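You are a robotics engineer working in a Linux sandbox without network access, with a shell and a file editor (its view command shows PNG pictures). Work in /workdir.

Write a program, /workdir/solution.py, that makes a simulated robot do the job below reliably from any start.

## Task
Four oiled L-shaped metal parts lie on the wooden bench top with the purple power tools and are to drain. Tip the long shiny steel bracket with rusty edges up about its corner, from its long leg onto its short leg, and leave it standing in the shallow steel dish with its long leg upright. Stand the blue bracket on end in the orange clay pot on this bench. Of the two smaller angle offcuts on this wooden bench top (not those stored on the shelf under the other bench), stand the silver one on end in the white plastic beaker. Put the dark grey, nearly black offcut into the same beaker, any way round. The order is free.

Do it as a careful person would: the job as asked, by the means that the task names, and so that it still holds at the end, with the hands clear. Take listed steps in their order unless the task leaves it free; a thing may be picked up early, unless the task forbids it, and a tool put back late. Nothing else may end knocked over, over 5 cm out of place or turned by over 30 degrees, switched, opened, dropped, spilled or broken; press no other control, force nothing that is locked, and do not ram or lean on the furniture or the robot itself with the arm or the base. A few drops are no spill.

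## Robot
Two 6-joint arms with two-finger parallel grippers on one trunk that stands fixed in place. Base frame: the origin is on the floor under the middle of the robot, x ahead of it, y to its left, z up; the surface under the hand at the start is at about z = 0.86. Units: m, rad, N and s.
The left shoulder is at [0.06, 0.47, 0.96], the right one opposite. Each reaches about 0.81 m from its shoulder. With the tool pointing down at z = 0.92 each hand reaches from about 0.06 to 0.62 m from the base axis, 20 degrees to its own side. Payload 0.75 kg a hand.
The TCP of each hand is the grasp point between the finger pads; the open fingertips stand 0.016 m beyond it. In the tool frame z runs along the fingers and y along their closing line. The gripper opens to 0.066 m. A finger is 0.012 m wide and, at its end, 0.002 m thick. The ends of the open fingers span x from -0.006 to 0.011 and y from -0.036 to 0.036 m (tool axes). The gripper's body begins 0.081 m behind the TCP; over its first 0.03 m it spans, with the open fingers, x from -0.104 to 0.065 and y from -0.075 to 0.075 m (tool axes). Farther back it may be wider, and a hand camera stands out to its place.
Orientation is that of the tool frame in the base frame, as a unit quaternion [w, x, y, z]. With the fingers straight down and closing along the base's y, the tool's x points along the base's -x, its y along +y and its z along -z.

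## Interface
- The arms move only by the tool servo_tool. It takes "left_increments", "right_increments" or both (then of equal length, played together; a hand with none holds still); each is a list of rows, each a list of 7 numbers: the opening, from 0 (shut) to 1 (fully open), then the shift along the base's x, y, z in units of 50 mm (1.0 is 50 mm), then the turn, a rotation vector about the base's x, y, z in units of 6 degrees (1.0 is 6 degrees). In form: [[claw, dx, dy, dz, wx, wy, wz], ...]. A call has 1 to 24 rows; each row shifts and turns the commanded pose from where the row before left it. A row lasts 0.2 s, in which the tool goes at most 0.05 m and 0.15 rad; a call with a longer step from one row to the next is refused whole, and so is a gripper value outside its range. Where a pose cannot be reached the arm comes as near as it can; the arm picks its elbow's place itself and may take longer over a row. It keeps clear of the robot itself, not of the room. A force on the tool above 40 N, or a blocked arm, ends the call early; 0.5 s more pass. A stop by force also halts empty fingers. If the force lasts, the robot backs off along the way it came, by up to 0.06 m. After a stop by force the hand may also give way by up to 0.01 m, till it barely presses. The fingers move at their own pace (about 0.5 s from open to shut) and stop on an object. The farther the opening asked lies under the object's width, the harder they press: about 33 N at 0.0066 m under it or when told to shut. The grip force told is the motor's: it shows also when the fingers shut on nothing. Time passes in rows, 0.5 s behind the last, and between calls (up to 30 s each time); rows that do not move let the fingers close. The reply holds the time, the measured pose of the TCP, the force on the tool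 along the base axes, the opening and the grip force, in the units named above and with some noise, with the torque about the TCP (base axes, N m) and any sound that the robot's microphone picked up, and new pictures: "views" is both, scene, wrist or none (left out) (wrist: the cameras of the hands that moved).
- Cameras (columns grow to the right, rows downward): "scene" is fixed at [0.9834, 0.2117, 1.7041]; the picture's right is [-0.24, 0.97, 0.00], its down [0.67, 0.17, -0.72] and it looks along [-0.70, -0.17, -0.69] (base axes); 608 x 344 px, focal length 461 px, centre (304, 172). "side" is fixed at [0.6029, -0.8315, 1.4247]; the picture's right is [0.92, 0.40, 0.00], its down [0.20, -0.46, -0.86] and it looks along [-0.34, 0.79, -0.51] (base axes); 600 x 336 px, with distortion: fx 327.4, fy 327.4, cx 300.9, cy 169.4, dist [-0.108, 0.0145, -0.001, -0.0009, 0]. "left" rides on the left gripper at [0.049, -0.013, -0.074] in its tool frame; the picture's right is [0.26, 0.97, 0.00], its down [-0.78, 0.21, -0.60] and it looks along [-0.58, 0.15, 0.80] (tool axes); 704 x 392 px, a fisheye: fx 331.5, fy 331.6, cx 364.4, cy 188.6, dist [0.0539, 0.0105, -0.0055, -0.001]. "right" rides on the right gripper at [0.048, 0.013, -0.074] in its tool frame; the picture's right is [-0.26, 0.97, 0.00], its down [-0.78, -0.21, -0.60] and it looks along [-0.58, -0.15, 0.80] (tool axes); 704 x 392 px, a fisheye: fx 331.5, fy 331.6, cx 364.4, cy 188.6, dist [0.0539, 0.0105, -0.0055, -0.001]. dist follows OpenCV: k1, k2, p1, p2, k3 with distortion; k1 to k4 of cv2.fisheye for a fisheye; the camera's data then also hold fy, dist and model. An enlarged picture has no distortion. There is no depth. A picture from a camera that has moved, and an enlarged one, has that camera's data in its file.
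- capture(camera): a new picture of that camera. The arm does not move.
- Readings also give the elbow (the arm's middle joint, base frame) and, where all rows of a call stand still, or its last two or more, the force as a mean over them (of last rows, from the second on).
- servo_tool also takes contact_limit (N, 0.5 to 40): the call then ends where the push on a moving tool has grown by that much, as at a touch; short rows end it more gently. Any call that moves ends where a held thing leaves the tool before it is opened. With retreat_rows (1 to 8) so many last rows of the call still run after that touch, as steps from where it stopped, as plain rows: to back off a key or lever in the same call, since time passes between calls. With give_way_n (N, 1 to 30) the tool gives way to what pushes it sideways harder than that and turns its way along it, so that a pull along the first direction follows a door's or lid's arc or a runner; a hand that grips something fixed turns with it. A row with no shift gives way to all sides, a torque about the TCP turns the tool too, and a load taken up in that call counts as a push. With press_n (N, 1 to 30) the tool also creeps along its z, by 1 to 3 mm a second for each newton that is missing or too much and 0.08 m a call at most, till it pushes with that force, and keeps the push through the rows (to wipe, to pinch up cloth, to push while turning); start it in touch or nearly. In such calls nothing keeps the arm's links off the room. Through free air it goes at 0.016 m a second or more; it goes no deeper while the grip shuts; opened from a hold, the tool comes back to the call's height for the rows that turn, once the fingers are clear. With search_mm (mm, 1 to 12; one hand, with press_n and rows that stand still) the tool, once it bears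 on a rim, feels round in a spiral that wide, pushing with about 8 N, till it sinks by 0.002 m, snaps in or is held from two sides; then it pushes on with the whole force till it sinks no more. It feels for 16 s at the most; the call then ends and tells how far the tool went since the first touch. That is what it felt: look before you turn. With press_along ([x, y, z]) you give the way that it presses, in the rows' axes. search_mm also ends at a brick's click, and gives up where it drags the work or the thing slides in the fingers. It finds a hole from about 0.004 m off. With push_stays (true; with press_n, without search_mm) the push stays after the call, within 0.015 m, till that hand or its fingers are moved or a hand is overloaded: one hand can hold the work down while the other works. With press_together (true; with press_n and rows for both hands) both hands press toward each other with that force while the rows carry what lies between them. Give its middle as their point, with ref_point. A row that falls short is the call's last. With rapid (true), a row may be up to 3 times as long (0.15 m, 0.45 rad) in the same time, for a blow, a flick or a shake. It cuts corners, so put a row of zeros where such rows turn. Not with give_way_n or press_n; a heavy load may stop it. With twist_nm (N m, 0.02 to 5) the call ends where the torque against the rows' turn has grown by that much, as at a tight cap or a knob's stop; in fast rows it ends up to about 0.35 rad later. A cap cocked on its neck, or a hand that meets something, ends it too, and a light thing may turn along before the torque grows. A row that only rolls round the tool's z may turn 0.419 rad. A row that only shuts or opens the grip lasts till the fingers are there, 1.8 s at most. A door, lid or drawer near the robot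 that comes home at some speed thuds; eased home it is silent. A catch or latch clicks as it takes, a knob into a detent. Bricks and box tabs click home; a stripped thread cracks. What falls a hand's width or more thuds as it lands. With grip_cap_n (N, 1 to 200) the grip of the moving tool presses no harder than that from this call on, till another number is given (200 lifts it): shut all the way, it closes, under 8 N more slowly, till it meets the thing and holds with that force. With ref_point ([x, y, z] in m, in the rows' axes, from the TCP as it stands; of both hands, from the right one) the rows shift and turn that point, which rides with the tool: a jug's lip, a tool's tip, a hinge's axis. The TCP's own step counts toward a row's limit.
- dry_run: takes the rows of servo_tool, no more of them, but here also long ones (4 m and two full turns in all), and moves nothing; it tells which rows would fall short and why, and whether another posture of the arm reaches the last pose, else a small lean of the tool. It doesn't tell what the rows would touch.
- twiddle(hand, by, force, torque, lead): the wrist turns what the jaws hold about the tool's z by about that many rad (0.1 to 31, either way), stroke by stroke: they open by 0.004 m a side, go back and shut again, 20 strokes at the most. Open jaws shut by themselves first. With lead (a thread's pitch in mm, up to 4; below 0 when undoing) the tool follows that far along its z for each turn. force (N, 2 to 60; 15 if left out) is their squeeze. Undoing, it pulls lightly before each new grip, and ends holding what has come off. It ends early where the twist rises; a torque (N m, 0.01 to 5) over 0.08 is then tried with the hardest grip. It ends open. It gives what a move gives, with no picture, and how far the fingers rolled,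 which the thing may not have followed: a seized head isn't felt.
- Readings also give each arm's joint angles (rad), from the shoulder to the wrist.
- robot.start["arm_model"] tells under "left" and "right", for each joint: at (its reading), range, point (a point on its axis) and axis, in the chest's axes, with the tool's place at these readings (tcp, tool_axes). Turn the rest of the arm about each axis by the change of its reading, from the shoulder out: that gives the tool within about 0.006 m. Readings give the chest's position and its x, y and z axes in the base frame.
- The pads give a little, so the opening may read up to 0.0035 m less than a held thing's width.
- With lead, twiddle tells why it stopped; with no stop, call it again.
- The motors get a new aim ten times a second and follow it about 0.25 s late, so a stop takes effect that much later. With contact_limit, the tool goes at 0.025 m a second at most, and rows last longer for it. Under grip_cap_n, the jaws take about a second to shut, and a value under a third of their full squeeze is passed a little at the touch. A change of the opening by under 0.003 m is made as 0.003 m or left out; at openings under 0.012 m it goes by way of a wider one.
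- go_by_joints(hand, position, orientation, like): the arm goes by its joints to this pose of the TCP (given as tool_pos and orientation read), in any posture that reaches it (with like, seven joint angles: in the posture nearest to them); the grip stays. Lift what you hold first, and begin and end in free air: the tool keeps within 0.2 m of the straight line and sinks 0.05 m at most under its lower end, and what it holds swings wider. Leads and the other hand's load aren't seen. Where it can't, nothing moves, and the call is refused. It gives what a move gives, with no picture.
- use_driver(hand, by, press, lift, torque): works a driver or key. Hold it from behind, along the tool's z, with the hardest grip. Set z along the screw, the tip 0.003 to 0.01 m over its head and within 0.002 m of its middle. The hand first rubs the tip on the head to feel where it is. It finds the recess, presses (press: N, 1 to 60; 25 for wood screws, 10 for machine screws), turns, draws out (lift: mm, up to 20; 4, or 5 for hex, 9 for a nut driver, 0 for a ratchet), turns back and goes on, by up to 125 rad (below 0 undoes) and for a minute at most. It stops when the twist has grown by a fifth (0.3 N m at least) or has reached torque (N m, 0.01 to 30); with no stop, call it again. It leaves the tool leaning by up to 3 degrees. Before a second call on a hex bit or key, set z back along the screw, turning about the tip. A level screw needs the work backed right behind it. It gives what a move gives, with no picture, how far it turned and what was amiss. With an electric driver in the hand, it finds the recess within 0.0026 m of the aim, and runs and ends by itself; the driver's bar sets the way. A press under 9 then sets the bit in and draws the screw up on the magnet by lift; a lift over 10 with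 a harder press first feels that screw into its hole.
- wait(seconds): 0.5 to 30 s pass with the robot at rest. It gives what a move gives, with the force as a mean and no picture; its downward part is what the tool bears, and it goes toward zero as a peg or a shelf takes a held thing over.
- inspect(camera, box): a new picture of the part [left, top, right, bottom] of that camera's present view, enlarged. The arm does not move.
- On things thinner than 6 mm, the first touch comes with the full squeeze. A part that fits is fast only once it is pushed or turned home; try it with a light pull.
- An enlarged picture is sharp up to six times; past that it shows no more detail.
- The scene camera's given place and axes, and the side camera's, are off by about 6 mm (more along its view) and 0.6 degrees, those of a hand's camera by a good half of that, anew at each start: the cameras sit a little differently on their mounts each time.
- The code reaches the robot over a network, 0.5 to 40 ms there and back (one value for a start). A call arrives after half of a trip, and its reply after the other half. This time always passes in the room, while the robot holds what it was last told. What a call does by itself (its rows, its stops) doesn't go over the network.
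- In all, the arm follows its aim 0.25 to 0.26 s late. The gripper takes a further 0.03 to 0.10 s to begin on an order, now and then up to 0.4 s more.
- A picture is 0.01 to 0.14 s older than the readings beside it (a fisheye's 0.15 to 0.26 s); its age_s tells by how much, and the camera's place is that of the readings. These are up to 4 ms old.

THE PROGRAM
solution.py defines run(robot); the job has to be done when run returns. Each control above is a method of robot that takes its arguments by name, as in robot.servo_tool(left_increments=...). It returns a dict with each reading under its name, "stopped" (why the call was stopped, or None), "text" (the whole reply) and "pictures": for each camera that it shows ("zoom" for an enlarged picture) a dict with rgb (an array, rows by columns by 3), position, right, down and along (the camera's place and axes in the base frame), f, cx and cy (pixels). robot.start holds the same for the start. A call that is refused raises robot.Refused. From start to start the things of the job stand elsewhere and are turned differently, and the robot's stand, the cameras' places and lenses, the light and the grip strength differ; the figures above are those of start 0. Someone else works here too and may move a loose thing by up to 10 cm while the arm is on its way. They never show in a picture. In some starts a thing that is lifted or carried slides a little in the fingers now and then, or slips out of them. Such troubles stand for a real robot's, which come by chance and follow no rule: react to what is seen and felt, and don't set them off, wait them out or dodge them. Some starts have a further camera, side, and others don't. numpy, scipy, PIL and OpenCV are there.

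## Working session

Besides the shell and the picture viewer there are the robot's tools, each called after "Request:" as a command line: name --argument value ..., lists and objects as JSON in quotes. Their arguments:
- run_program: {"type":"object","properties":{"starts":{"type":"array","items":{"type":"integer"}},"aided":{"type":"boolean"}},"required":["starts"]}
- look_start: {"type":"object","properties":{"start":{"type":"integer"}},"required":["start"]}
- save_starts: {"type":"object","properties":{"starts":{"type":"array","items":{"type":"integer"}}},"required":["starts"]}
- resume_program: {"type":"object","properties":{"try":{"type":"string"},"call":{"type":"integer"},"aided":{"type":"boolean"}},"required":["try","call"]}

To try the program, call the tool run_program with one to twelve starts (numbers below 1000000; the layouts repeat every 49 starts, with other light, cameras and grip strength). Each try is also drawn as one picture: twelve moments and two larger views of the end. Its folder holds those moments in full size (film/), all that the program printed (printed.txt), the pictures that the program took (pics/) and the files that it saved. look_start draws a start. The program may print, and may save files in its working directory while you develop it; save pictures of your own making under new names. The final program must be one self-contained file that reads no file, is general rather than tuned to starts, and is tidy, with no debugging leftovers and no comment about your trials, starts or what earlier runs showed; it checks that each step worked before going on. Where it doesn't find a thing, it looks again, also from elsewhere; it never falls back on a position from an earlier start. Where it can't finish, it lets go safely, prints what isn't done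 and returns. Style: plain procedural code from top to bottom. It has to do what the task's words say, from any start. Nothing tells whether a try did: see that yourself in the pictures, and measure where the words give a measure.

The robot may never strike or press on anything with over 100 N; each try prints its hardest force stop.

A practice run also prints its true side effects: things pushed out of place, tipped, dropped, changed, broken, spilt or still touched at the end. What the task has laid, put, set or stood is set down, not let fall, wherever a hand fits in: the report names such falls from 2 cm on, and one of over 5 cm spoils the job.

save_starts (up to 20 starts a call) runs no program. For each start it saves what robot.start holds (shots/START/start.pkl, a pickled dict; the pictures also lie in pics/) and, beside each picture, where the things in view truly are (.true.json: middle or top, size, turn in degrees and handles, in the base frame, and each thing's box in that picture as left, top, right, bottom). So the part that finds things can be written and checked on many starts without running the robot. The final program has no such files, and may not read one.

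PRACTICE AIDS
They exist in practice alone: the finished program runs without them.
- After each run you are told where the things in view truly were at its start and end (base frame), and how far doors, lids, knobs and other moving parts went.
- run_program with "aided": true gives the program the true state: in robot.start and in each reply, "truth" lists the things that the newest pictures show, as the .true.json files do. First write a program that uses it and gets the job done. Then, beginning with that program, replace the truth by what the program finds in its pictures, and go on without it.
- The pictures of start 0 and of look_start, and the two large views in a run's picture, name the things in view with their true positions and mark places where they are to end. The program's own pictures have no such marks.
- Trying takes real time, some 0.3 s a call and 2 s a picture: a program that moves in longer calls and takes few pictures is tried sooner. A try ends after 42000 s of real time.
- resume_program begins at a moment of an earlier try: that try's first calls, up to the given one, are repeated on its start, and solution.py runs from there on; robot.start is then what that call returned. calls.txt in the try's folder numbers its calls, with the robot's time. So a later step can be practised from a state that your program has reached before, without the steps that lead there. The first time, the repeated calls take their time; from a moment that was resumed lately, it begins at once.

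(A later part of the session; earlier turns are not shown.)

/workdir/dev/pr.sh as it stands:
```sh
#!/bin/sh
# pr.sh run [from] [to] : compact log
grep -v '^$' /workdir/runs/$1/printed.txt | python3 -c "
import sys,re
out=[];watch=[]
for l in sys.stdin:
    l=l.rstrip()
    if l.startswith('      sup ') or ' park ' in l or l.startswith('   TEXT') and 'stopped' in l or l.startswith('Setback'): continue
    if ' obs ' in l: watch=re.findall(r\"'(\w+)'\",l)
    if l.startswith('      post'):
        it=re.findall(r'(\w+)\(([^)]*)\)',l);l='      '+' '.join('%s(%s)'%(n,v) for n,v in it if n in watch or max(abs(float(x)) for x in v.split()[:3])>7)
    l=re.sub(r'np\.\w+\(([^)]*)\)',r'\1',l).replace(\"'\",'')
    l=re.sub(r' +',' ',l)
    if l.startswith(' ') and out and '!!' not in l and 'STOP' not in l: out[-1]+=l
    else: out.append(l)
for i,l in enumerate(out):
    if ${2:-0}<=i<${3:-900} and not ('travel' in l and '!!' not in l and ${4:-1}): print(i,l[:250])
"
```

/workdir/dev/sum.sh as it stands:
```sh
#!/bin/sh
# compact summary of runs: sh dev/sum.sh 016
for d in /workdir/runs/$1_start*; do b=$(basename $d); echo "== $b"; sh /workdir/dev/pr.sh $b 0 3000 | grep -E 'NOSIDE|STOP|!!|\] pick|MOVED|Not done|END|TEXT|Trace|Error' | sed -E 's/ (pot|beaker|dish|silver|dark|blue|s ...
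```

Request:
run_program --starts '[159,167,176,181,182,183,184,185]' --aided true

```text
start 159: the program ran to its end; ended at 591 s after 535 calls; force stops 0; side effects: none; picture: runs/024_start159/film.png
truly, at the start (base frame, m): gate bracket middle [0.403, -0.135, 0.885], turned -89.0 degrees; steel parts dish middle [0.284, -0.299, 0.876], turned 166.0 degrees; powder coated bracket middle [0.409, 0.027, 0.882], turned -126.0 degrees; clay pot middle [0.431, 0.229, 0.906], turned 4.0 degrees; angle offcut middle [0.228, -0.009, 0.875], turned -102.0 degrees; plastic beaker middle [0.271, 0.209, 0.93], turned 79.0 degrees; angle offcut middle [0.314, 0.029, 0.875], turned -90.0 degrees; driver drill chuck middle [0.515, -0.085, 1.036], turned to 0.0 degrees (shut 0.0, open 360.0); heat gun trigger middle [0.55, -0.29, 0.992], slid to -0.0 (shut 0.0, open 0.007); left batten screw middle [0.515, 0.14, 0.904], slid to 0.0 (shut 0.0, open 0.02); middle batten screw middle [0.515, 0.07, 0.904], slid to 0.0 (shut 0.0, open 0.02); driver drill trigger middle [0.61, -0.12, 0.994], slid to -0.0 (shut 0.0, open 0.007); heat gun middle [0.555, -0.291, 0.99], turned -10.0 degrees; driver drill direction slider middle [0.629, -0.124, 1.01], slid to 0.0 (shut 0.0, open 0.006); driver drill middle [0.612, -0.121, 0.987], turned -20.0 degrees; right batten screw middle [0.515, 0.0, 0.884], slid to 0.02 (shut 0.0, open 0.02)
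truly, at the end (base frame, m): gate bracket middle [0.284, -0.3, 0.944], turned -67.0 degrees; steel parts dish middle [0.284, -0.299, 0.876], turned 166.0 degrees; powder coated bracket middle [0.432, 0.229, 0.941], turned -163.0 degrees; clay pot middle [0.431, 0.229, 0.906], turned 4.0 degrees; angle offcut middle [0.272, 0.186, 0.944], turned 171.0 degrees; plastic beaker middle [0.271, 0.209, 0.93], turned 79.0 degrees; angle offcut middle [0.292, 0.205, 0.944], turned 171.0 degrees; glue gun switch middle [0.62, -0.652, 1.077], turned to -25.0 degrees (shut -25.0, open 25.0); glue gun trigger middle [0.58, -0.65, 0.992], slid to -0.0 (shut 0.0, open 0.007); glue gun middle [0.61, -0.647, 0.987], turned 5.0 degrees; sponge middle [0.515, 0.48, 0.878]; spare trimmer guard middle [0.507, 0.67, 0.873], turned -90.0 degrees; heat gun trigger middle [0.55, -0.29, 0.992], slid to -0.0 (shut 0.0, open 0.007); spliced cable piece middle [0.55, -0.48, 0.864], turned -87.0 degrees; heat gun middle [0.555, -0.291, 0.99], turned -10.0 degrees; pack J release button middle [0.562, -0.652, 0.881], slid to -0.0 (shut 0.0, open 0.003)
truly, parts that move: driver drill chuck turns from 0 (shut) to 360 (open) degrees: 0 at the start, 0 to 0 on the way, 0 at the end; heat gun trigger slides from 0 (shut) to 7 (open) mm: -0 at the start, -0 to -0 on the way, -0 at the end; left batten screw slides from 0 (shut) to 20 (open) mm: 0 at the start, 0 to 0 on the way, 0 at the end; middle batten screw slides from 0 (shut) to 20 (open) mm: 0 at the start, 0 to 0 on the way, 0 at the end; driver drill trigger slides from 0 (shut) to 7 (open) mm: -0 at the start, -0 to -0 on the way, -0 at the end; driver drill direction slider slides from 0 (shut) to 6 (open) mm: 0 at the start, 0 to 0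 on the way, 0 at the end; right batten screw slides from 0 (shut) to 20 (open) mm: 20 at the start, 20 to 20 on the way, 20 at the end; bits drawer slides from 0 (shut) to 350 (open) mm: 0 at the start, 0 to 0 on the way, 0 at the end

start 167: the program ran to its end; ended at 517 s after 475 calls; force stops 0; side effects: none; picture: runs/024_start167/film.png
truly, at the start (base frame, m): gate bracket middle [0.261, -0.169, 0.885], turned 33.0 degrees; steel parts dish middle [0.341, -0.362, 0.876], turned 100.0 degrees; powder coated bracket middle [0.425, 0.027, 0.882], turned 63.0 degrees; clay pot middle [0.435, 0.293, 0.906], turned -44.0 degrees; angle offcut middle [0.258, 0.021, 0.875], turned 85.0 degrees; plastic beaker middle [0.268, 0.233, 0.93], turned -36.0 degrees; angle offcut middle [0.349, 0.035, 0.875], turned -94.0 degrees; heat gun middle [0.555, -0.291, 0.99], turned -10.0 degrees; glue gun trigger middle [0.58, -0.65, 0.992], slid to -0.0 (shut 0.0, open 0.007); driver drill chuck middle [0.515, -0.085, 1.036], turned to 0.0 degrees (shut 0.0, open 360.0); glue gun switch middle [0.62, -0.652, 1.077], turned to -25.0 degrees (shut -25.0, open 25.0); spliced cable piece middle [0.55, -0.48, 0.864], turned -87.0 degrees; glue gun middle [0.61, -0.647, 0.987], turned 5.0 degrees; left batten screw middle [0.515, 0.14, 0.904], slid to 0.0 (shut 0.0, open 0.02); middle batten screw middle [0.515, 0.07, 0.904], slid to 0.0 (shut 0.0, open 0.02); spliced cable piece middle [0.59, -0.48, 0.864], turned -87.0 degrees
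truly, at the end (base frame, m): gate bracket middle [0.342, -0.361, 0.944], turned 5.0 degrees; steel parts dish middle [0.341, -0.362, 0.876], turned 100.0 degrees; powder coated bracket middle [0.381, 0.222, 0.929], turned 69.0 degrees; clay pot middle [0.384, 0.229, 0.906], turned -44.0 degrees; angle offcut middle [0.253, 0.248, 0.944], turned 24.0 degrees; plastic beaker middle [0.268, 0.233, 0.93], turned -36.0 degrees; angle offcut middle [0.289, 0.23, 0.944], turned -156.0 degrees; glue gun trigger middle [0.58, -0.65, 0.992], slid to -0.0 (shut 0.0, open 0.007); glue gun switch middle [0.62, -0.652, 1.077], turned to -25.0 degrees (shut -25.0, open 25.0); glue gun middle [0.61, -0.647, 0.987], turned 5.0 degrees; sponge middle [0.515, 0.48, 0.878]; spare trimmer guard middle [0.507, 0.67, 0.873], turned -90.0 degrees; spliced cable piece middle [0.55, -0.48, 0.864], turned -87.0 degrees; heat gun middle [0.555, -0.291, 0.99], turned -10.0 degrees; pack J release button middle [0.562, -0.652, 0.881], slid to -0.0 (shut 0.0, open 0.003); spliced cable piece middle [0.59, -0.48, 0.864], turned -87.0 degrees
truly, parts that move: glue gun trigger slides from 0 (shut) to 7 (open) mm: -0 at the start, -0 to -0 on the way, -0 at the end; driver drill chuck turns from 0 (shut) to 360 (open) degrees: 0 at the start, 0 to 0 on the way, 0 at the end; glue gun switch turns from -25 (shut) to 25 (open) degrees: -25 at the start, -25 to -25 on the way, -25 at the end; left batten screw slides from 0 (shut) to 20 (open) mm: 0 at the start, 0 to 0 on the way, 0 at the end; middle batten screw slides from 0 (shut) to 20 (open) mm: 0 at the start, 0 to 0 on the way, 0 at the end; pack J release button slides from 0 (shut) to 3 (open) mm: -0 at the start, -0 to -0 on the way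, -0 at the end; driver drill trigger slides from 0 (shut) to 7 (open) mm: -0 at the start, -0 to -0 on the way, -0 at the end; driver drill direction slider slides from 0 (shut) to 6 (open) mm: 0 at the start, 0 to 0 on the way, 0 at the end

start 176: the program ran to its end; ended at 535 s after 483 calls; force stops 0; side effects: none; picture: runs/024_start176/film.png
truly, at the start (base frame, m): gate bracket middle [0.287, -0.254, 0.885], turned 89.0 degrees; steel parts dish middle [0.431, -0.257, 0.876], turned -68.0 degrees; powder coated bracket middle [0.426, 0.092, 0.882], turned 114.0 degrees; clay pot middle [0.417, 0.285, 0.906], turned 178.0 degrees; angle offcut middle [0.259, 0.03, 0.875], turned -88.0 degrees; plastic beaker middle [0.282, 0.222, 0.93], turned 179.0 degrees; angle offcut middle [0.335, 0.05, 0.875], turned -90.0 degrees; heat gun trigger middle [0.55, -0.29, 0.992], slid to -0.0 (shut 0.0, open 0.007); driver drill chuck middle [0.515, -0.085, 1.036], turned to 0.0 degrees (shut 0.0, open 360.0); heat gun middle [0.555, -0.291, 0.99], turned -10.0 degrees; glue gun trigger middle [0.58, -0.65, 0.992], slid to -0.0 (shut 0.0, open 0.007); glue gun switch middle [0.62, -0.652, 1.077], turned to -25.0 degrees (shut -25.0, open 25.0); left batten screw middle [0.515, 0.14, 0.904], slid to 0.0 (shut 0.0, open 0.02); middle batten screw middle [0.515, 0.07, 0.904], slid to 0.0 (shut 0.0, open 0.02); spliced cable piece middle [0.55, -0.48, 0.864], turned -87.0 degrees; glue gun middle [0.61, -0.647, 0.987], turned 5.0 degrees
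truly, at the end (base frame, m): gate bracket middle [0.431, -0.259, 0.944], turned -35.0 degrees; steel parts dish middle [0.431, -0.257, 0.876], turned -68.0 degrees; powder coated bracket middle [0.416, 0.284, 0.941], turned 56.0 degrees; clay pot middle [0.417, 0.285, 0.906], turned 178.0 degrees; angle offcut middle [0.283, 0.198, 0.944], turned -172.0 degrees; plastic beaker middle [0.282, 0.222, 0.93], turned 179.0 degrees; angle offcut middle [0.303, 0.219, 0.944], turned -172.0 degrees; glue gun trigger middle [0.58, -0.65, 0.992], slid to -0.0 (shut 0.0, open 0.007); glue gun switch middle [0.62, -0.652, 1.077], turned to -25.0 degrees (shut -25.0, open 25.0); glue gun middle [0.61, -0.647, 0.987], turned 5.0 degrees; sponge middle [0.515, 0.48, 0.878]; spare trimmer guard middle [0.507, 0.67, 0.873], turned -90.0 degrees; heat gun trigger middle [0.55, -0.29, 0.992], slid to -0.0 (shut 0.0, open 0.007); spliced cable piece middle [0.55, -0.48, 0.864], turned -87.0 degrees; heat gun middle [0.555, -0.291, 0.99], turned -9.0 degrees; pack J release button middle [0.562, -0.652, 0.881], slid to -0.0 (shut 0.0, open 0.003)
truly, parts that move: heat gun trigger slides from 0 (shut) to 7 (open) mm: -0 at the start, -0 to -0 on the way, -0 at the end; driver drill chuck turns from 0 (shut) to 360 (open) degrees: 0 at the start, 0 to 0 on the way, 0 at the end; glue gun trigger slides from 0 (shut) to 7 (open) mm: -0 at the start, -0 to -0 on the way, -0 at the end; glue gun switch turns from -25 (shut) to 25 (open) degrees: -25 at the start, -25 to -25 on the way, -25 at the end; left batten screw slides from 0 (shut) to 20 (open) mm: 0 at the start, 0 to 0 on the way, 0 at the end; middle batten screw slides from 0 (shut) to 20 (open) mm: 0 at the start, 0 to 0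 on the way, 0 at the end; pack J release button slides from 0 (shut) to 3 (open) mm: -0 at the start, -0 to -0 on the way, -0 at the end; right batten screw slides from 0 (shut) to 20 (open) mm: 20 at the start, 20 to 20 on the way, 20 at the end

start 181: the program ran to its end; ended at 555 s after 528 calls; force stops 0; side effects: none; picture: runs/024_start181/film.png
truly, at the start (base frame, m): gate bracket middle [0.266, -0.163, 0.885], turned 170.0 degrees; steel parts dish middle [0.377, -0.326, 0.876], turned 37.0 degrees; powder coated bracket middle [0.424, 0.093, 0.882], turned -86.0 degrees; clay pot middle [0.431, 0.218, 0.906], turned 177.0 degrees; angle offcut middle [0.228, 0.052, 0.875], turned -80.0 degrees; plastic beaker middle [0.255, 0.225, 0.93], turned -92.0 degrees; angle offcut middle [0.334, 0.067, 0.875], turned -96.0 degrees; heat gun trigger middle [0.55, -0.29, 0.992], slid to -0.0 (shut 0.0, open 0.007); left batten screw middle [0.515, 0.14, 0.904], slid to 0.0 (shut 0.0, open 0.02); heat gun middle [0.555, -0.291, 0.99], turned -10.0 degrees; driver drill chuck middle [0.515, -0.085, 1.036], turned to 0.0 degrees (shut 0.0, open 360.0); middle batten screw middle [0.515, 0.07, 0.904], slid to 0.0 (shut 0.0, open 0.02); glue gun trigger middle [0.58, -0.65, 0.992], slid to -0.0 (shut 0.0, open 0.007); glue gun switch middle [0.62, -0.652, 1.077], turned to -25.0 degrees (shut -25.0, open 25.0); spliced cable piece middle [0.55, -0.48, 0.864], turned -87.0 degrees; glue gun middle [0.61, -0.647, 0.987], turned 5.0 degrees
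truly, at the end (base frame, m): gate bracket middle [0.378, -0.326, 0.944], turned 137.0 degrees; steel parts dish middle [0.377, -0.326, 0.876], turned 37.0 degrees; powder coated bracket middle [0.432, 0.22, 0.941], turned -118.0 degrees; clay pot middle [0.431, 0.219, 0.906], turned 177.0 degrees; angle offcut middle [0.269, 0.208, 0.944], turned 33.0 degrees; plastic beaker middle [0.255, 0.224, 0.93], turned -92.0 degrees; angle offcut middle [0.243, 0.208, 0.944], turned -147.0 degrees; glue gun switch middle [0.62, -0.652, 1.077], turned to -25.0 degrees (shut -25.0, open 25.0); glue gun trigger middle [0.58, -0.65, 0.992], slid to -0.0 (shut 0.0, open 0.007); glue gun middle [0.61, -0.647, 0.987], turned 5.0 degrees; sponge middle [0.515, 0.48, 0.878]; spare trimmer guard middle [0.507, 0.67, 0.873], turned -90.0 degrees; heat gun trigger middle [0.55, -0.29, 0.992], slid to -0.0 (shut 0.0, open 0.007); spliced cable piece middle [0.55, -0.48, 0.864], turned -87.0 degrees; heat gun middle [0.555, -0.291, 0.99], turned -10.0 degrees; pack J release button middle [0.562, -0.652, 0.881], slid to -0.0 (shut 0.0, open 0.003)
truly, parts that move: heat gun trigger slides from 0 (shut) to 7 (open) mm: -0 at the start, -0 to -0 on the way, -0 at the end; left batten screw slides from 0 (shut) to 20 (open) mm: 0 at the start, 0 to 0 on the way, 0 at the end; driver drill chuck turns from 0 (shut) to 360 (open) degrees: 0 at the start, 0 to 0 on the way, 0 at the end; middle batten screw slides from 0 (shut) to 20 (open) mm: 0 at the start, 0 to 0 on the way, 0 at the end; glue gun trigger slides from 0 (shut) to 7 (open) mm: -0 at the start, -0 to -0 on the way, -0 at the end; glue gun switch turns from -25 (shut) to 25 (open) degrees: -25 at the start, -25 to -25 on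 the way, -25 at the end; pack H release button slides from 0 (shut) to 3 (open) mm: -0 at the start, -0 to -0 on the way, -0 at the end; right batten screw slides from 0 (shut) to 20 (open) mm: 20 at the start, 20 to 20 on the way, 20 at the end

start 182: the program ran to its end; ended at 388 s after 365 calls; force stops 0; side effects: none; picture: runs/024_start182/film.png
truly, at the start (base frame, m): gate bracket middle [0.414, -0.204, 0.885], turned 93.0 degrees; steel parts dish middle [0.365, -0.449, 0.876], turned 83.0 degrees; powder coated bracket middle [0.478, 0.072, 0.882], turned 73.0 degrees; clay pot middle [0.488, 0.239, 0.906], turned -13.0 degrees; angle offcut middle [0.288, -0.117, 0.875], turned -111.0 degrees; plastic beaker middle [0.322, 0.222, 0.93], turned 37.0 degrees; angle offcut middle [0.448, -0.037, 0.875], turned -11.0 degrees; driver drill chuck middle [0.565, -0.136, 1.036], turned to 0.0 degrees (shut 0.0, open 360.0); middle batten screw middle [0.565, 0.02, 0.904], slid to 0.0 (shut 0.0, open 0.02); heat gun trigger middle [0.6, -0.34, 0.992], slid to -0.0 (shut 0.0, open 0.007); driver drill middle [0.662, -0.171, 0.987], turned -20.0 degrees
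truly, at the end (base frame, m): gate bracket middle [0.366, -0.449, 0.944], turned 55.0 degrees; steel parts dish middle [0.365, -0.449, 0.876], turned 83.0 degrees; powder coated bracket middle [0.483, 0.232, 0.929], turned 55.0 degrees; clay pot middle [0.488, 0.239, 0.906], turned -14.0 degrees; angle offcut middle [0.338, 0.228, 0.944], turned 70.0 degrees; plastic beaker middle [0.322, 0.222, 0.93], turned 37.0 degrees; angle offcut middle [0.307, 0.201, 0.944], turned 70.0 degrees; heat gun trigger middle [0.6, -0.34, 0.992], slid to -0.0 (shut 0.0, open 0.007); glue gun trigger middle [0.63, -0.7, 0.992], slid to -0.0 (shut 0.0, open 0.007); spare trimmer guard middle [0.558, 0.62, 0.873], turned -90.0 degrees; glue gun switch middle [0.67, -0.702, 1.077], turned to -25.0 degrees (shut -25.0, open 25.0); heat gun middle [0.605, -0.341, 0.99], turned -10.0 degrees; sponge middle [0.565, 0.43, 0.878]; glue gun middle [0.66, -0.698, 0.987], turned 5.0 degrees; spliced cable piece middle [0.6, -0.53, 0.864], turned -87.0 degrees
truly, parts that move: driver drill chuck turns from 0 (shut) to 360 (open) degrees: 0 at the start, 0 to 0 on the way, 0 at the end; middle batten screw slides from 0 (shut) to 20 (open) mm: 0 at the start, 0 to 0 on the way, 0 at the end; heat gun trigger slides from 0 (shut) to 7 (open) mm: -0 at the start, -0 to -0 on the way, -0 at the end; bits drawer slides from 0 (shut) to 350 (open) mm: 0 at the start, 0 to 0 on the way, 0 at the end; pack G release button slides from 0 (shut) to 3 (open) mm: -0 at the start, -0 to -0 on the way, -0 at the end; right batten screw slides from 0 (shut) to 20 (open) mm: 20 at the start, 20 to 20 on the way, 20 at the end; left batten screw slides from 0 (shut) to 20 (open) mm: 0 at the start, 0 to 0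 on the way, 0 at the end; driver drill trigger slides from 0 (shut) to 7 (open) mm: -0 at the start, -0 to -0 on the way, -0 at the end

start 183: the program ran to its end; ended at 538 s after 487 calls; force stops 0; side effects: none; picture: runs/024_start183/film.png
truly, at the start (base frame, m): gate bracket middle [0.367, -0.239, 0.885], turned -96.0 degrees; steel parts dish middle [0.489, -0.357, 0.876], turned 4.0 degrees; powder coated bracket middle [0.536, 0.064, 0.882], turned 83.0 degrees; clay pot middle [0.537, 0.268, 0.906], turned 77.0 degrees; angle offcut middle [0.366, 0.001, 0.875], turned -75.0 degrees; plastic beaker middle [0.358, 0.183, 0.93], turned -93.0 degrees; angle offcut middle [0.459, 0.045, 0.875], turned -92.0 degrees; sponge middle [0.615, 0.48, 0.878]; heat gun trigger middle [0.65, -0.29, 0.992], slid to -0.0 (shut 0.0, open 0.007); heat gun middle [0.655, -0.291, 0.99], turned -10.0 degrees
truly, at the end (base frame, m): gate bracket middle [0.49, -0.357, 0.944], turned -96.0 degrees; steel parts dish middle [0.489, -0.357, 0.876], turned 4.0 degrees; powder coated bracket middle [0.537, 0.26, 0.929], turned 95.0 degrees; clay pot middle [0.537, 0.268, 0.906], turned 78.0 degrees; angle offcut middle [0.376, 0.196, 0.944], turned 152.0 degrees; plastic beaker middle [0.358, 0.183, 0.93], turned -93.0 degrees; angle offcut middle [0.359, 0.159, 0.944], turned 152.0 degrees; glue gun trigger middle [0.68, -0.65, 0.992], slid to -0.0 (shut 0.0, open 0.007); sponge middle [0.615, 0.48, 0.878]
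truly, parts that move: heat gun trigger slides from 0 (shut) to 7 (open) mm: -0 at the start, -0 to -0 on the way, -0 at the end; driver drill chuck turns from 0 (shut) to 360 (open) degrees: 0 at the start, 0 to 0 on the way, 0 at the end; driver drill trigger slides from 0 (shut) to 7 (open) mm: -0 at the start, -0 to -0 on the way, -0 at the end; pack H release button slides from 0 (shut) to 3 (open) mm: -0 at the start, -0 to -0 on the way, -0 at the end; bits drawer slides from 0 (shut) to 350 (open) mm: 0 at the start, 0 to 0 on the way, 0 at the end; left batten screw slides from 0 (shut) to 20 (open) mm: 0 at the start, 0 to 0 on the way, 0 at the end; right batten screw slides from 0 (shut) to 20 (open) mm: 20 at the start, 20 to 20 on the way, 20 at the end; middle batten screw slides from 0 (shut) to 20 (open) mm: 0 at the start, 0 to 0 on the way, 0 at the end

start 184: the program ran to its end; ended at 638 s after 582 calls; force stops 0; side effects: none; picture: runs/024_start184/film.png
truly, at the start (base frame, m): gate bracket middle [0.508, -0.333, 0.885], turned 19.0 degrees; steel parts dish middle [0.398, -0.53, 0.876], turned 33.0 degrees; powder coated bracket middle [0.529, -0.145, 0.882], turned 103.0 degrees; clay pot middle [0.528, -0.003, 0.906], turned 7.0 degrees; angle offcut middle [0.339, -0.041, 0.875], turned 118.0 degrees; plastic beaker middle [0.356, 0.162, 0.93], turned 158.0 degrees; angle offcut middle [0.373, -0.202, 0.875], turned 10.0 degrees; driver drill chuck middle [0.615, -0.286, 1.036], turned to 0.0 degrees (shut 0.0, open 360.0); spare trimmer guard middle [0.608, 0.47, 0.873], turned -90.0 degrees; heat gun trigger middle [0.65, -0.49, 0.992], slid to -0.0 (shut 0.0, open 0.007); middle batten screw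 middle [0.615, -0.13, 0.904], slid to 0.0 (shut 0.0, open 0.02); driver drill trigger middle [0.71, -0.32, 0.994], slid to -0.0 (shut 0.0, open 0.007)
truly, at the end (base frame, m): gate bracket middle [0.4, -0.531, 0.944], turned -23.0 degrees; steel parts dish middle [0.398, -0.53, 0.876], turned 33.0 degrees; powder coated bracket middle [0.53, -0.003, 0.941], turned -169.0 degrees; clay pot middle [0.529, -0.003, 0.906], turned 7.0 degrees; angle offcut middle [0.375, 0.162, 0.944], turned 22.0 degrees; plastic beaker middle [0.356, 0.162, 0.93], turned 158.0 degrees; angle offcut middle [0.335, 0.164, 0.944], turned -158.0 degrees; heat gun trigger middle [0.65, -0.49, 0.992], slid to -0.0 (shut 0.0, open 0.007); heat gun middle [0.655, -0.491, 0.99], turned -10.0 degrees; driver drill chuck middle [0.615, -0.286, 1.036], turned to 0.0 degrees (shut 0.0, open 360.0)
truly, parts that move: driver drill chuck turns from 0 (shut) to 360 (open) degrees: 0 at the start, 0 to 0 on the way, 0 at the end; heat gun trigger slides from 0 (shut) to 7 (open) mm: -0 at the start, -0 to -0 on the way, -0 at the end; middle batten screw slides from 0 (shut) to 20 (open) mm: 0 at the start, 0 to 0 on the way, 0 at the end; driver drill trigger slides from 0 (shut) to 7 (open) mm: -0 at the start, -0 to -0 on the way, -0 at the end; left batten screw slides from 0 (shut) to 20 (open) mm: 0 at the start, 0 to 0 on the way, 0 at the end; bits drawer slides from 0 (shut) to 350 (open) mm: 0 at the start, 0 to 0 on the way, 0 at the end; pack G release button slides from 0 (shut) to 3 (open) mm: -0 at the start, -0 to -0 on the way, -0 at the end; right batten screw slides from 0 (shut) to 20 (open) mm: 20 at the start, 20 to 20 on the way, 20 at the end

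start 185: the program ran to its end; ended at 551 s after 485 calls; force stops 0; side effects: none; picture: runs/024_start185/film.png
truly, at the start (base frame, m): gate bracket middle [0.44, -0.157, 0.885], turned 155.0 degrees; steel parts dish middle [0.374, -0.369, 0.876], turned 60.0 degrees; powder coated bracket middle [0.473, -0.035, 0.882], turned 140.0 degrees; clay pot middle [0.487, 0.203, 0.906], turned -98.0 degrees; angle offcut middle [0.277, -0.023, 0.875], turned -106.0 degrees; plastic beaker middle [0.327, 0.2, 0.93], turned -28.0 degrees; angle offcut middle [0.415, 0.079, 0.875], turned 4.0 degrees; driver drill chuck middle [0.565, -0.136, 1.036], turned to 0.0 degrees (shut 0.0, open 360.0); driver drill trigger middle [0.66, -0.17, 0.994], slid to -0.0 (shut 0.0, open 0.007)
truly, at the end (base frame, m): gate bracket middle [0.374, -0.369, 0.944], turned 123.0 degrees; steel parts dish middle [0.374, -0.369, 0.876], turned 60.0 degrees; powder coated bracket middle [0.488, 0.203, 0.938], turned 161.0 degrees; clay pot middle [0.487, 0.203, 0.906], turned -97.0 degrees; angle offcut middle [0.344, 0.213, 0.944], turned 92.0 degrees; plastic beaker middle [0.327, 0.2, 0.93], turned -28.0 degrees; angle offcut middle [0.327, 0.179, 0.944], turned 92.0 degrees; heat gun trigger middle [0.6, -0.34, 0.992], slid to -0.0 (shut 0.0, open 0.007); spare trimmer guard middle [0.558, 0.62, 0.873], turned -90.0 degrees; glue gun trigger middle [0.63, -0.7, 0.992], slid to -0.0 (shut 0.0, open 0.007); heat gun middle [0.605, -0.341, 0.99], turned -10.0 degrees; glue gun switch middle [0.67, -0.702, 1.077], turned to -25.0 degrees (shut -25.0, open 25.0); sponge middle [0.565, 0.43, 0.878]; glue gun middle [0.66, -0.698, 0.987], turned 5.0 degrees
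truly, parts that move: driver drill chuck turns from 0 (shut) to 360 (open) degrees: 0 at the start, 0 to 0 on the way, 0 at the end; driver drill trigger slides from 0 (shut) to 7 (open) mm: -0 at the start, -0 to -0 on the way, -0 at the end; heat gun trigger slides from 0 (shut) to 7 (open) mm: -0 at the start, -0 to -0 on the way, -0 at the end; bits drawer slides from 0 (shut) to 350 (open) mm: 0 at the start, 0 to 0 on the way, 0 at the end; right batten screw slides from 0 (shut) to 20 (open) mm: 20 at the start, 20 to 20 on the way, 20 at the end; middle batten screw slides from 0 (shut) to 20 (open) mm: 0 at the start, 0 to 0 on the way, 0 at the end; left batten screw slides from 0 (shut) to 20 (open) mm: 0 at the start, 0 to 0 on the way, 0 at the end; pack H release button slides from 0 (shut) to 3 (open) mm: -0 at the start, -0 to -0 on the way, -0 at the end
```

```bash
cd /workdir; sed -i 's/"inject": 1/"inject": 0/' dev/opt.json; sh dev/sum.sh 024 | grep -vE '^[0-9]+:' | cut -c1-120; sh dev/pr.sh 024_start167 0 3000 0 | grep -nE 'pot\(' | cut -c1-150 | head -20
```

```text
== 024_start159
151  !! INJECT beaker [0.036 0.046] [dark]
154 [478 t519] obs 51 [beaker] MOVED [beaker] 1.53/0.90
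155  !! travel: the beaker isnt where it was
156  !! stand_in_cup: the beaker isnt where it was
185 END calls 535 t 590.9 real 984
== 024_start167
25  !! INJECT dish [0.025 0.068] []
28 [59 t93] obs 10 [steel, dish] MOVED [dish] 1.80/0.69 0.45/0.95 corner [ 339 -299 46] grip [129 0 9] up 1
43 [94 t135] obs 14 [pot] MOVED [pot] 0.86/0.87
44  !! travel: the clay pot isnt where it was
45  !! pick: the clay pot isnt where it was
75  !! INJECT pot [ 0.026 -0.062] []
78 [193 t235] obs 26 [pot] MOVED [pot] 0.80/0.94
79  !! travel: the clay pot isnt where it was
80  !! stand_in_cup: the clay pot isnt where it was
152  !! INJECT beaker [ 0.006 -0.043] [dark]
155 [419 t449] obs 49 [beaker] MOVED [beaker] 1.11/0.94
156  !! travel: the beaker isnt where it was
157  !! stand_in_cup: the beaker isnt where it was
186 END calls 475 t 516.9 real 855
== 024_start176
15 [26 t58] obs 4 [steel] MOVED [steel] 2.49/0.75 corner [ 342 -170 0]
16  !! pick: the steel bracket isnt where it was
73  !! INJECT pot [-0.028 0.036] []
76 [196 t235] obs 26 [blue, pot] MOVED [pot] 0.82/0.99 1.09/0.89 corner [384 299 118] grip [85 0 5] up 0
112  !! INJECT beaker [-0.011 -0.046] []
115 [306 t342] obs 38 [beaker] MOVED [beaker] 1.03/0.98
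116  !! travel: the beaker isnt where it was
117  !! stand_in_cup: the beaker isnt where it was
155  !! INJECT beaker [ 0.05 -0.059] [dark]
158 [434 t470] obs 50 [beaker] MOVED [beaker] 1.03/0.97
159  !! travel: the beaker isnt where it was
160  !! stand_in_cup: the beaker isnt where it was
189 END calls 483 t 535.3 real 892
== 024_start181
41  !! INJECT dish [-0.029 -0.041] []
44 [101 t140] obs 15 [steel, dish] MOVED [dish] 1.43/0.81 0.74/0.98 corner [ 360 -387 45] grip [131 -1 4] up 0
84  !! INJECT pot [-0.024 -0.081] []
87 [241 t276] obs 30 [pot] MOVED [pot] 1.28/0.86
88  !! travel: the clay pot isnt where it was
89  !! stand_in_cup: the clay pot isnt where it was
161  !! INJECT beaker [0.044 0.037] [dark]
164 [483 t498] obs 53 [beaker] MOVED [beaker] 1.22/0.97
165  !! travel: the beaker isnt where it was
166  !! stand_in_cup: the beaker isnt where it was
195 END calls 528 t 555.2 real 949
== 024_start182
45  !! INJECT beaker [ 0.016 -0.055] []
48 [116 t152] obs 16 [beaker] MOVED [beaker] 0.52/1.00
49  !! travel: the beaker isnt where it was
50  !! stand_in_cup: the beaker isnt where it was
110  !! INJECT pot [0.052 0.004] []
113 [318 t335] obs 37 [blue, pot] MOVED [pot] 0.75/0.93 0.99/0.86 corner [539 222 118] grip [87 0 4] up 1
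140 END calls 365 t 388.3 real 590
== 024_start183
25  !! INJECT dish [ 0.041 -0.009] []
28 [59 t80] obs 10 [steel, dish] MOVED [dish] 1.33/0.78 0.54/0.98 corner [ 539 -344 46] grip [135 0 5] up 0
78 [229 t242] obs 27 [pot, blue] MOVED [blue] 1.64/0.79 0.78/0.83 up 10
104  !! INJECT beaker [0.067 0.058] []
107 [299 t318] obs 36 [beaker] MOVED [beaker] 1.09/0.98
108  !! travel: the beaker isnt where it was
109  !! stand_in_cup: the beaker isnt where it was
147  !! INJECT beaker [ 0.02 -0.062] [silver]
150 [425 t462] obs 48 [beaker] MOVED [beaker] 0.98/0.97
151  !! travel: the beaker isnt where it was
152  !! stand_in_cup: the beaker isnt where it was
181 END calls 487 t 538.0 real 855
== 024_start184
80  !! INJECT pot [-0.08 0.026] []
83 [235 t256] obs 29 [blue, pot] MOVED [pot] 0.90/0.97 1.03/0.89 corner [471 28 118] grip [85 1 3] up 0
117  STOPPED call 346 stopped in row 7 (left hand): the held thing left the tool; 
151  STOPPED call 441 stopped in row 6 (right hand): the held thing left the tool; 
180  !! INJECT beaker [ 0.081 -0.049] [silver]
183 [525 t569] obs 58 [beaker] MOVED [beaker] 1.28/0.99
184  !! travel: the beaker isnt where it was
185  !! stand_in_cup: the beaker isnt where it was
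214 END calls 582 t 637.9 real 1060
== 024_start185
95  !! INJECT beaker [ 0.005 -0.053] [dark]
98 [283 t334] obs 32 [beaker] MOVED [beaker] 1.98/0.95
99  !! travel: the beaker isnt where it was
100  !! stand_in_cup: the beaker isnt where it was
170 END calls 485 t 550.5 real 867
44:43 [94 t135] obs 14 [pot] MOVED [pot] cpu 1.7 0.86/0.87 pot(0 2 1)
79:78 [193 t235] obs 26 [pot] MOVED [pot] cpu 1.8 0.80/0.94 pot(1 2 1)
85:84 [207 t245] obs 27 [blue, pot] cpu 0.8 0.59/0.94 1.06/0.90 pot(1 2 1) blue(1 2 1 t90/90) corner [371 211 115] grip [80 1 5] up 1
87:86 [211 t247] obs 28 [blue, pot] cpu 0.8 0.61/0.95 1.03/0.89 pot(1 2 0) blue(2 1 1 t90/90) corner [370 212 111] grip [81 1 5] up 0
93:92 [230 t268] obs 29 [pot, blue] cpu 1.0 1.42/0.87 0.90/0.64 pot(2 2 0) blue(4 5 4 t86/81) up 5
180:179 [474 t512] obs 54 [pot, blue] cpu 1.0 1.57/0.82 0.89/0.53 pot(2 2 0) blue(1 3 3 t85/81) up 5
```

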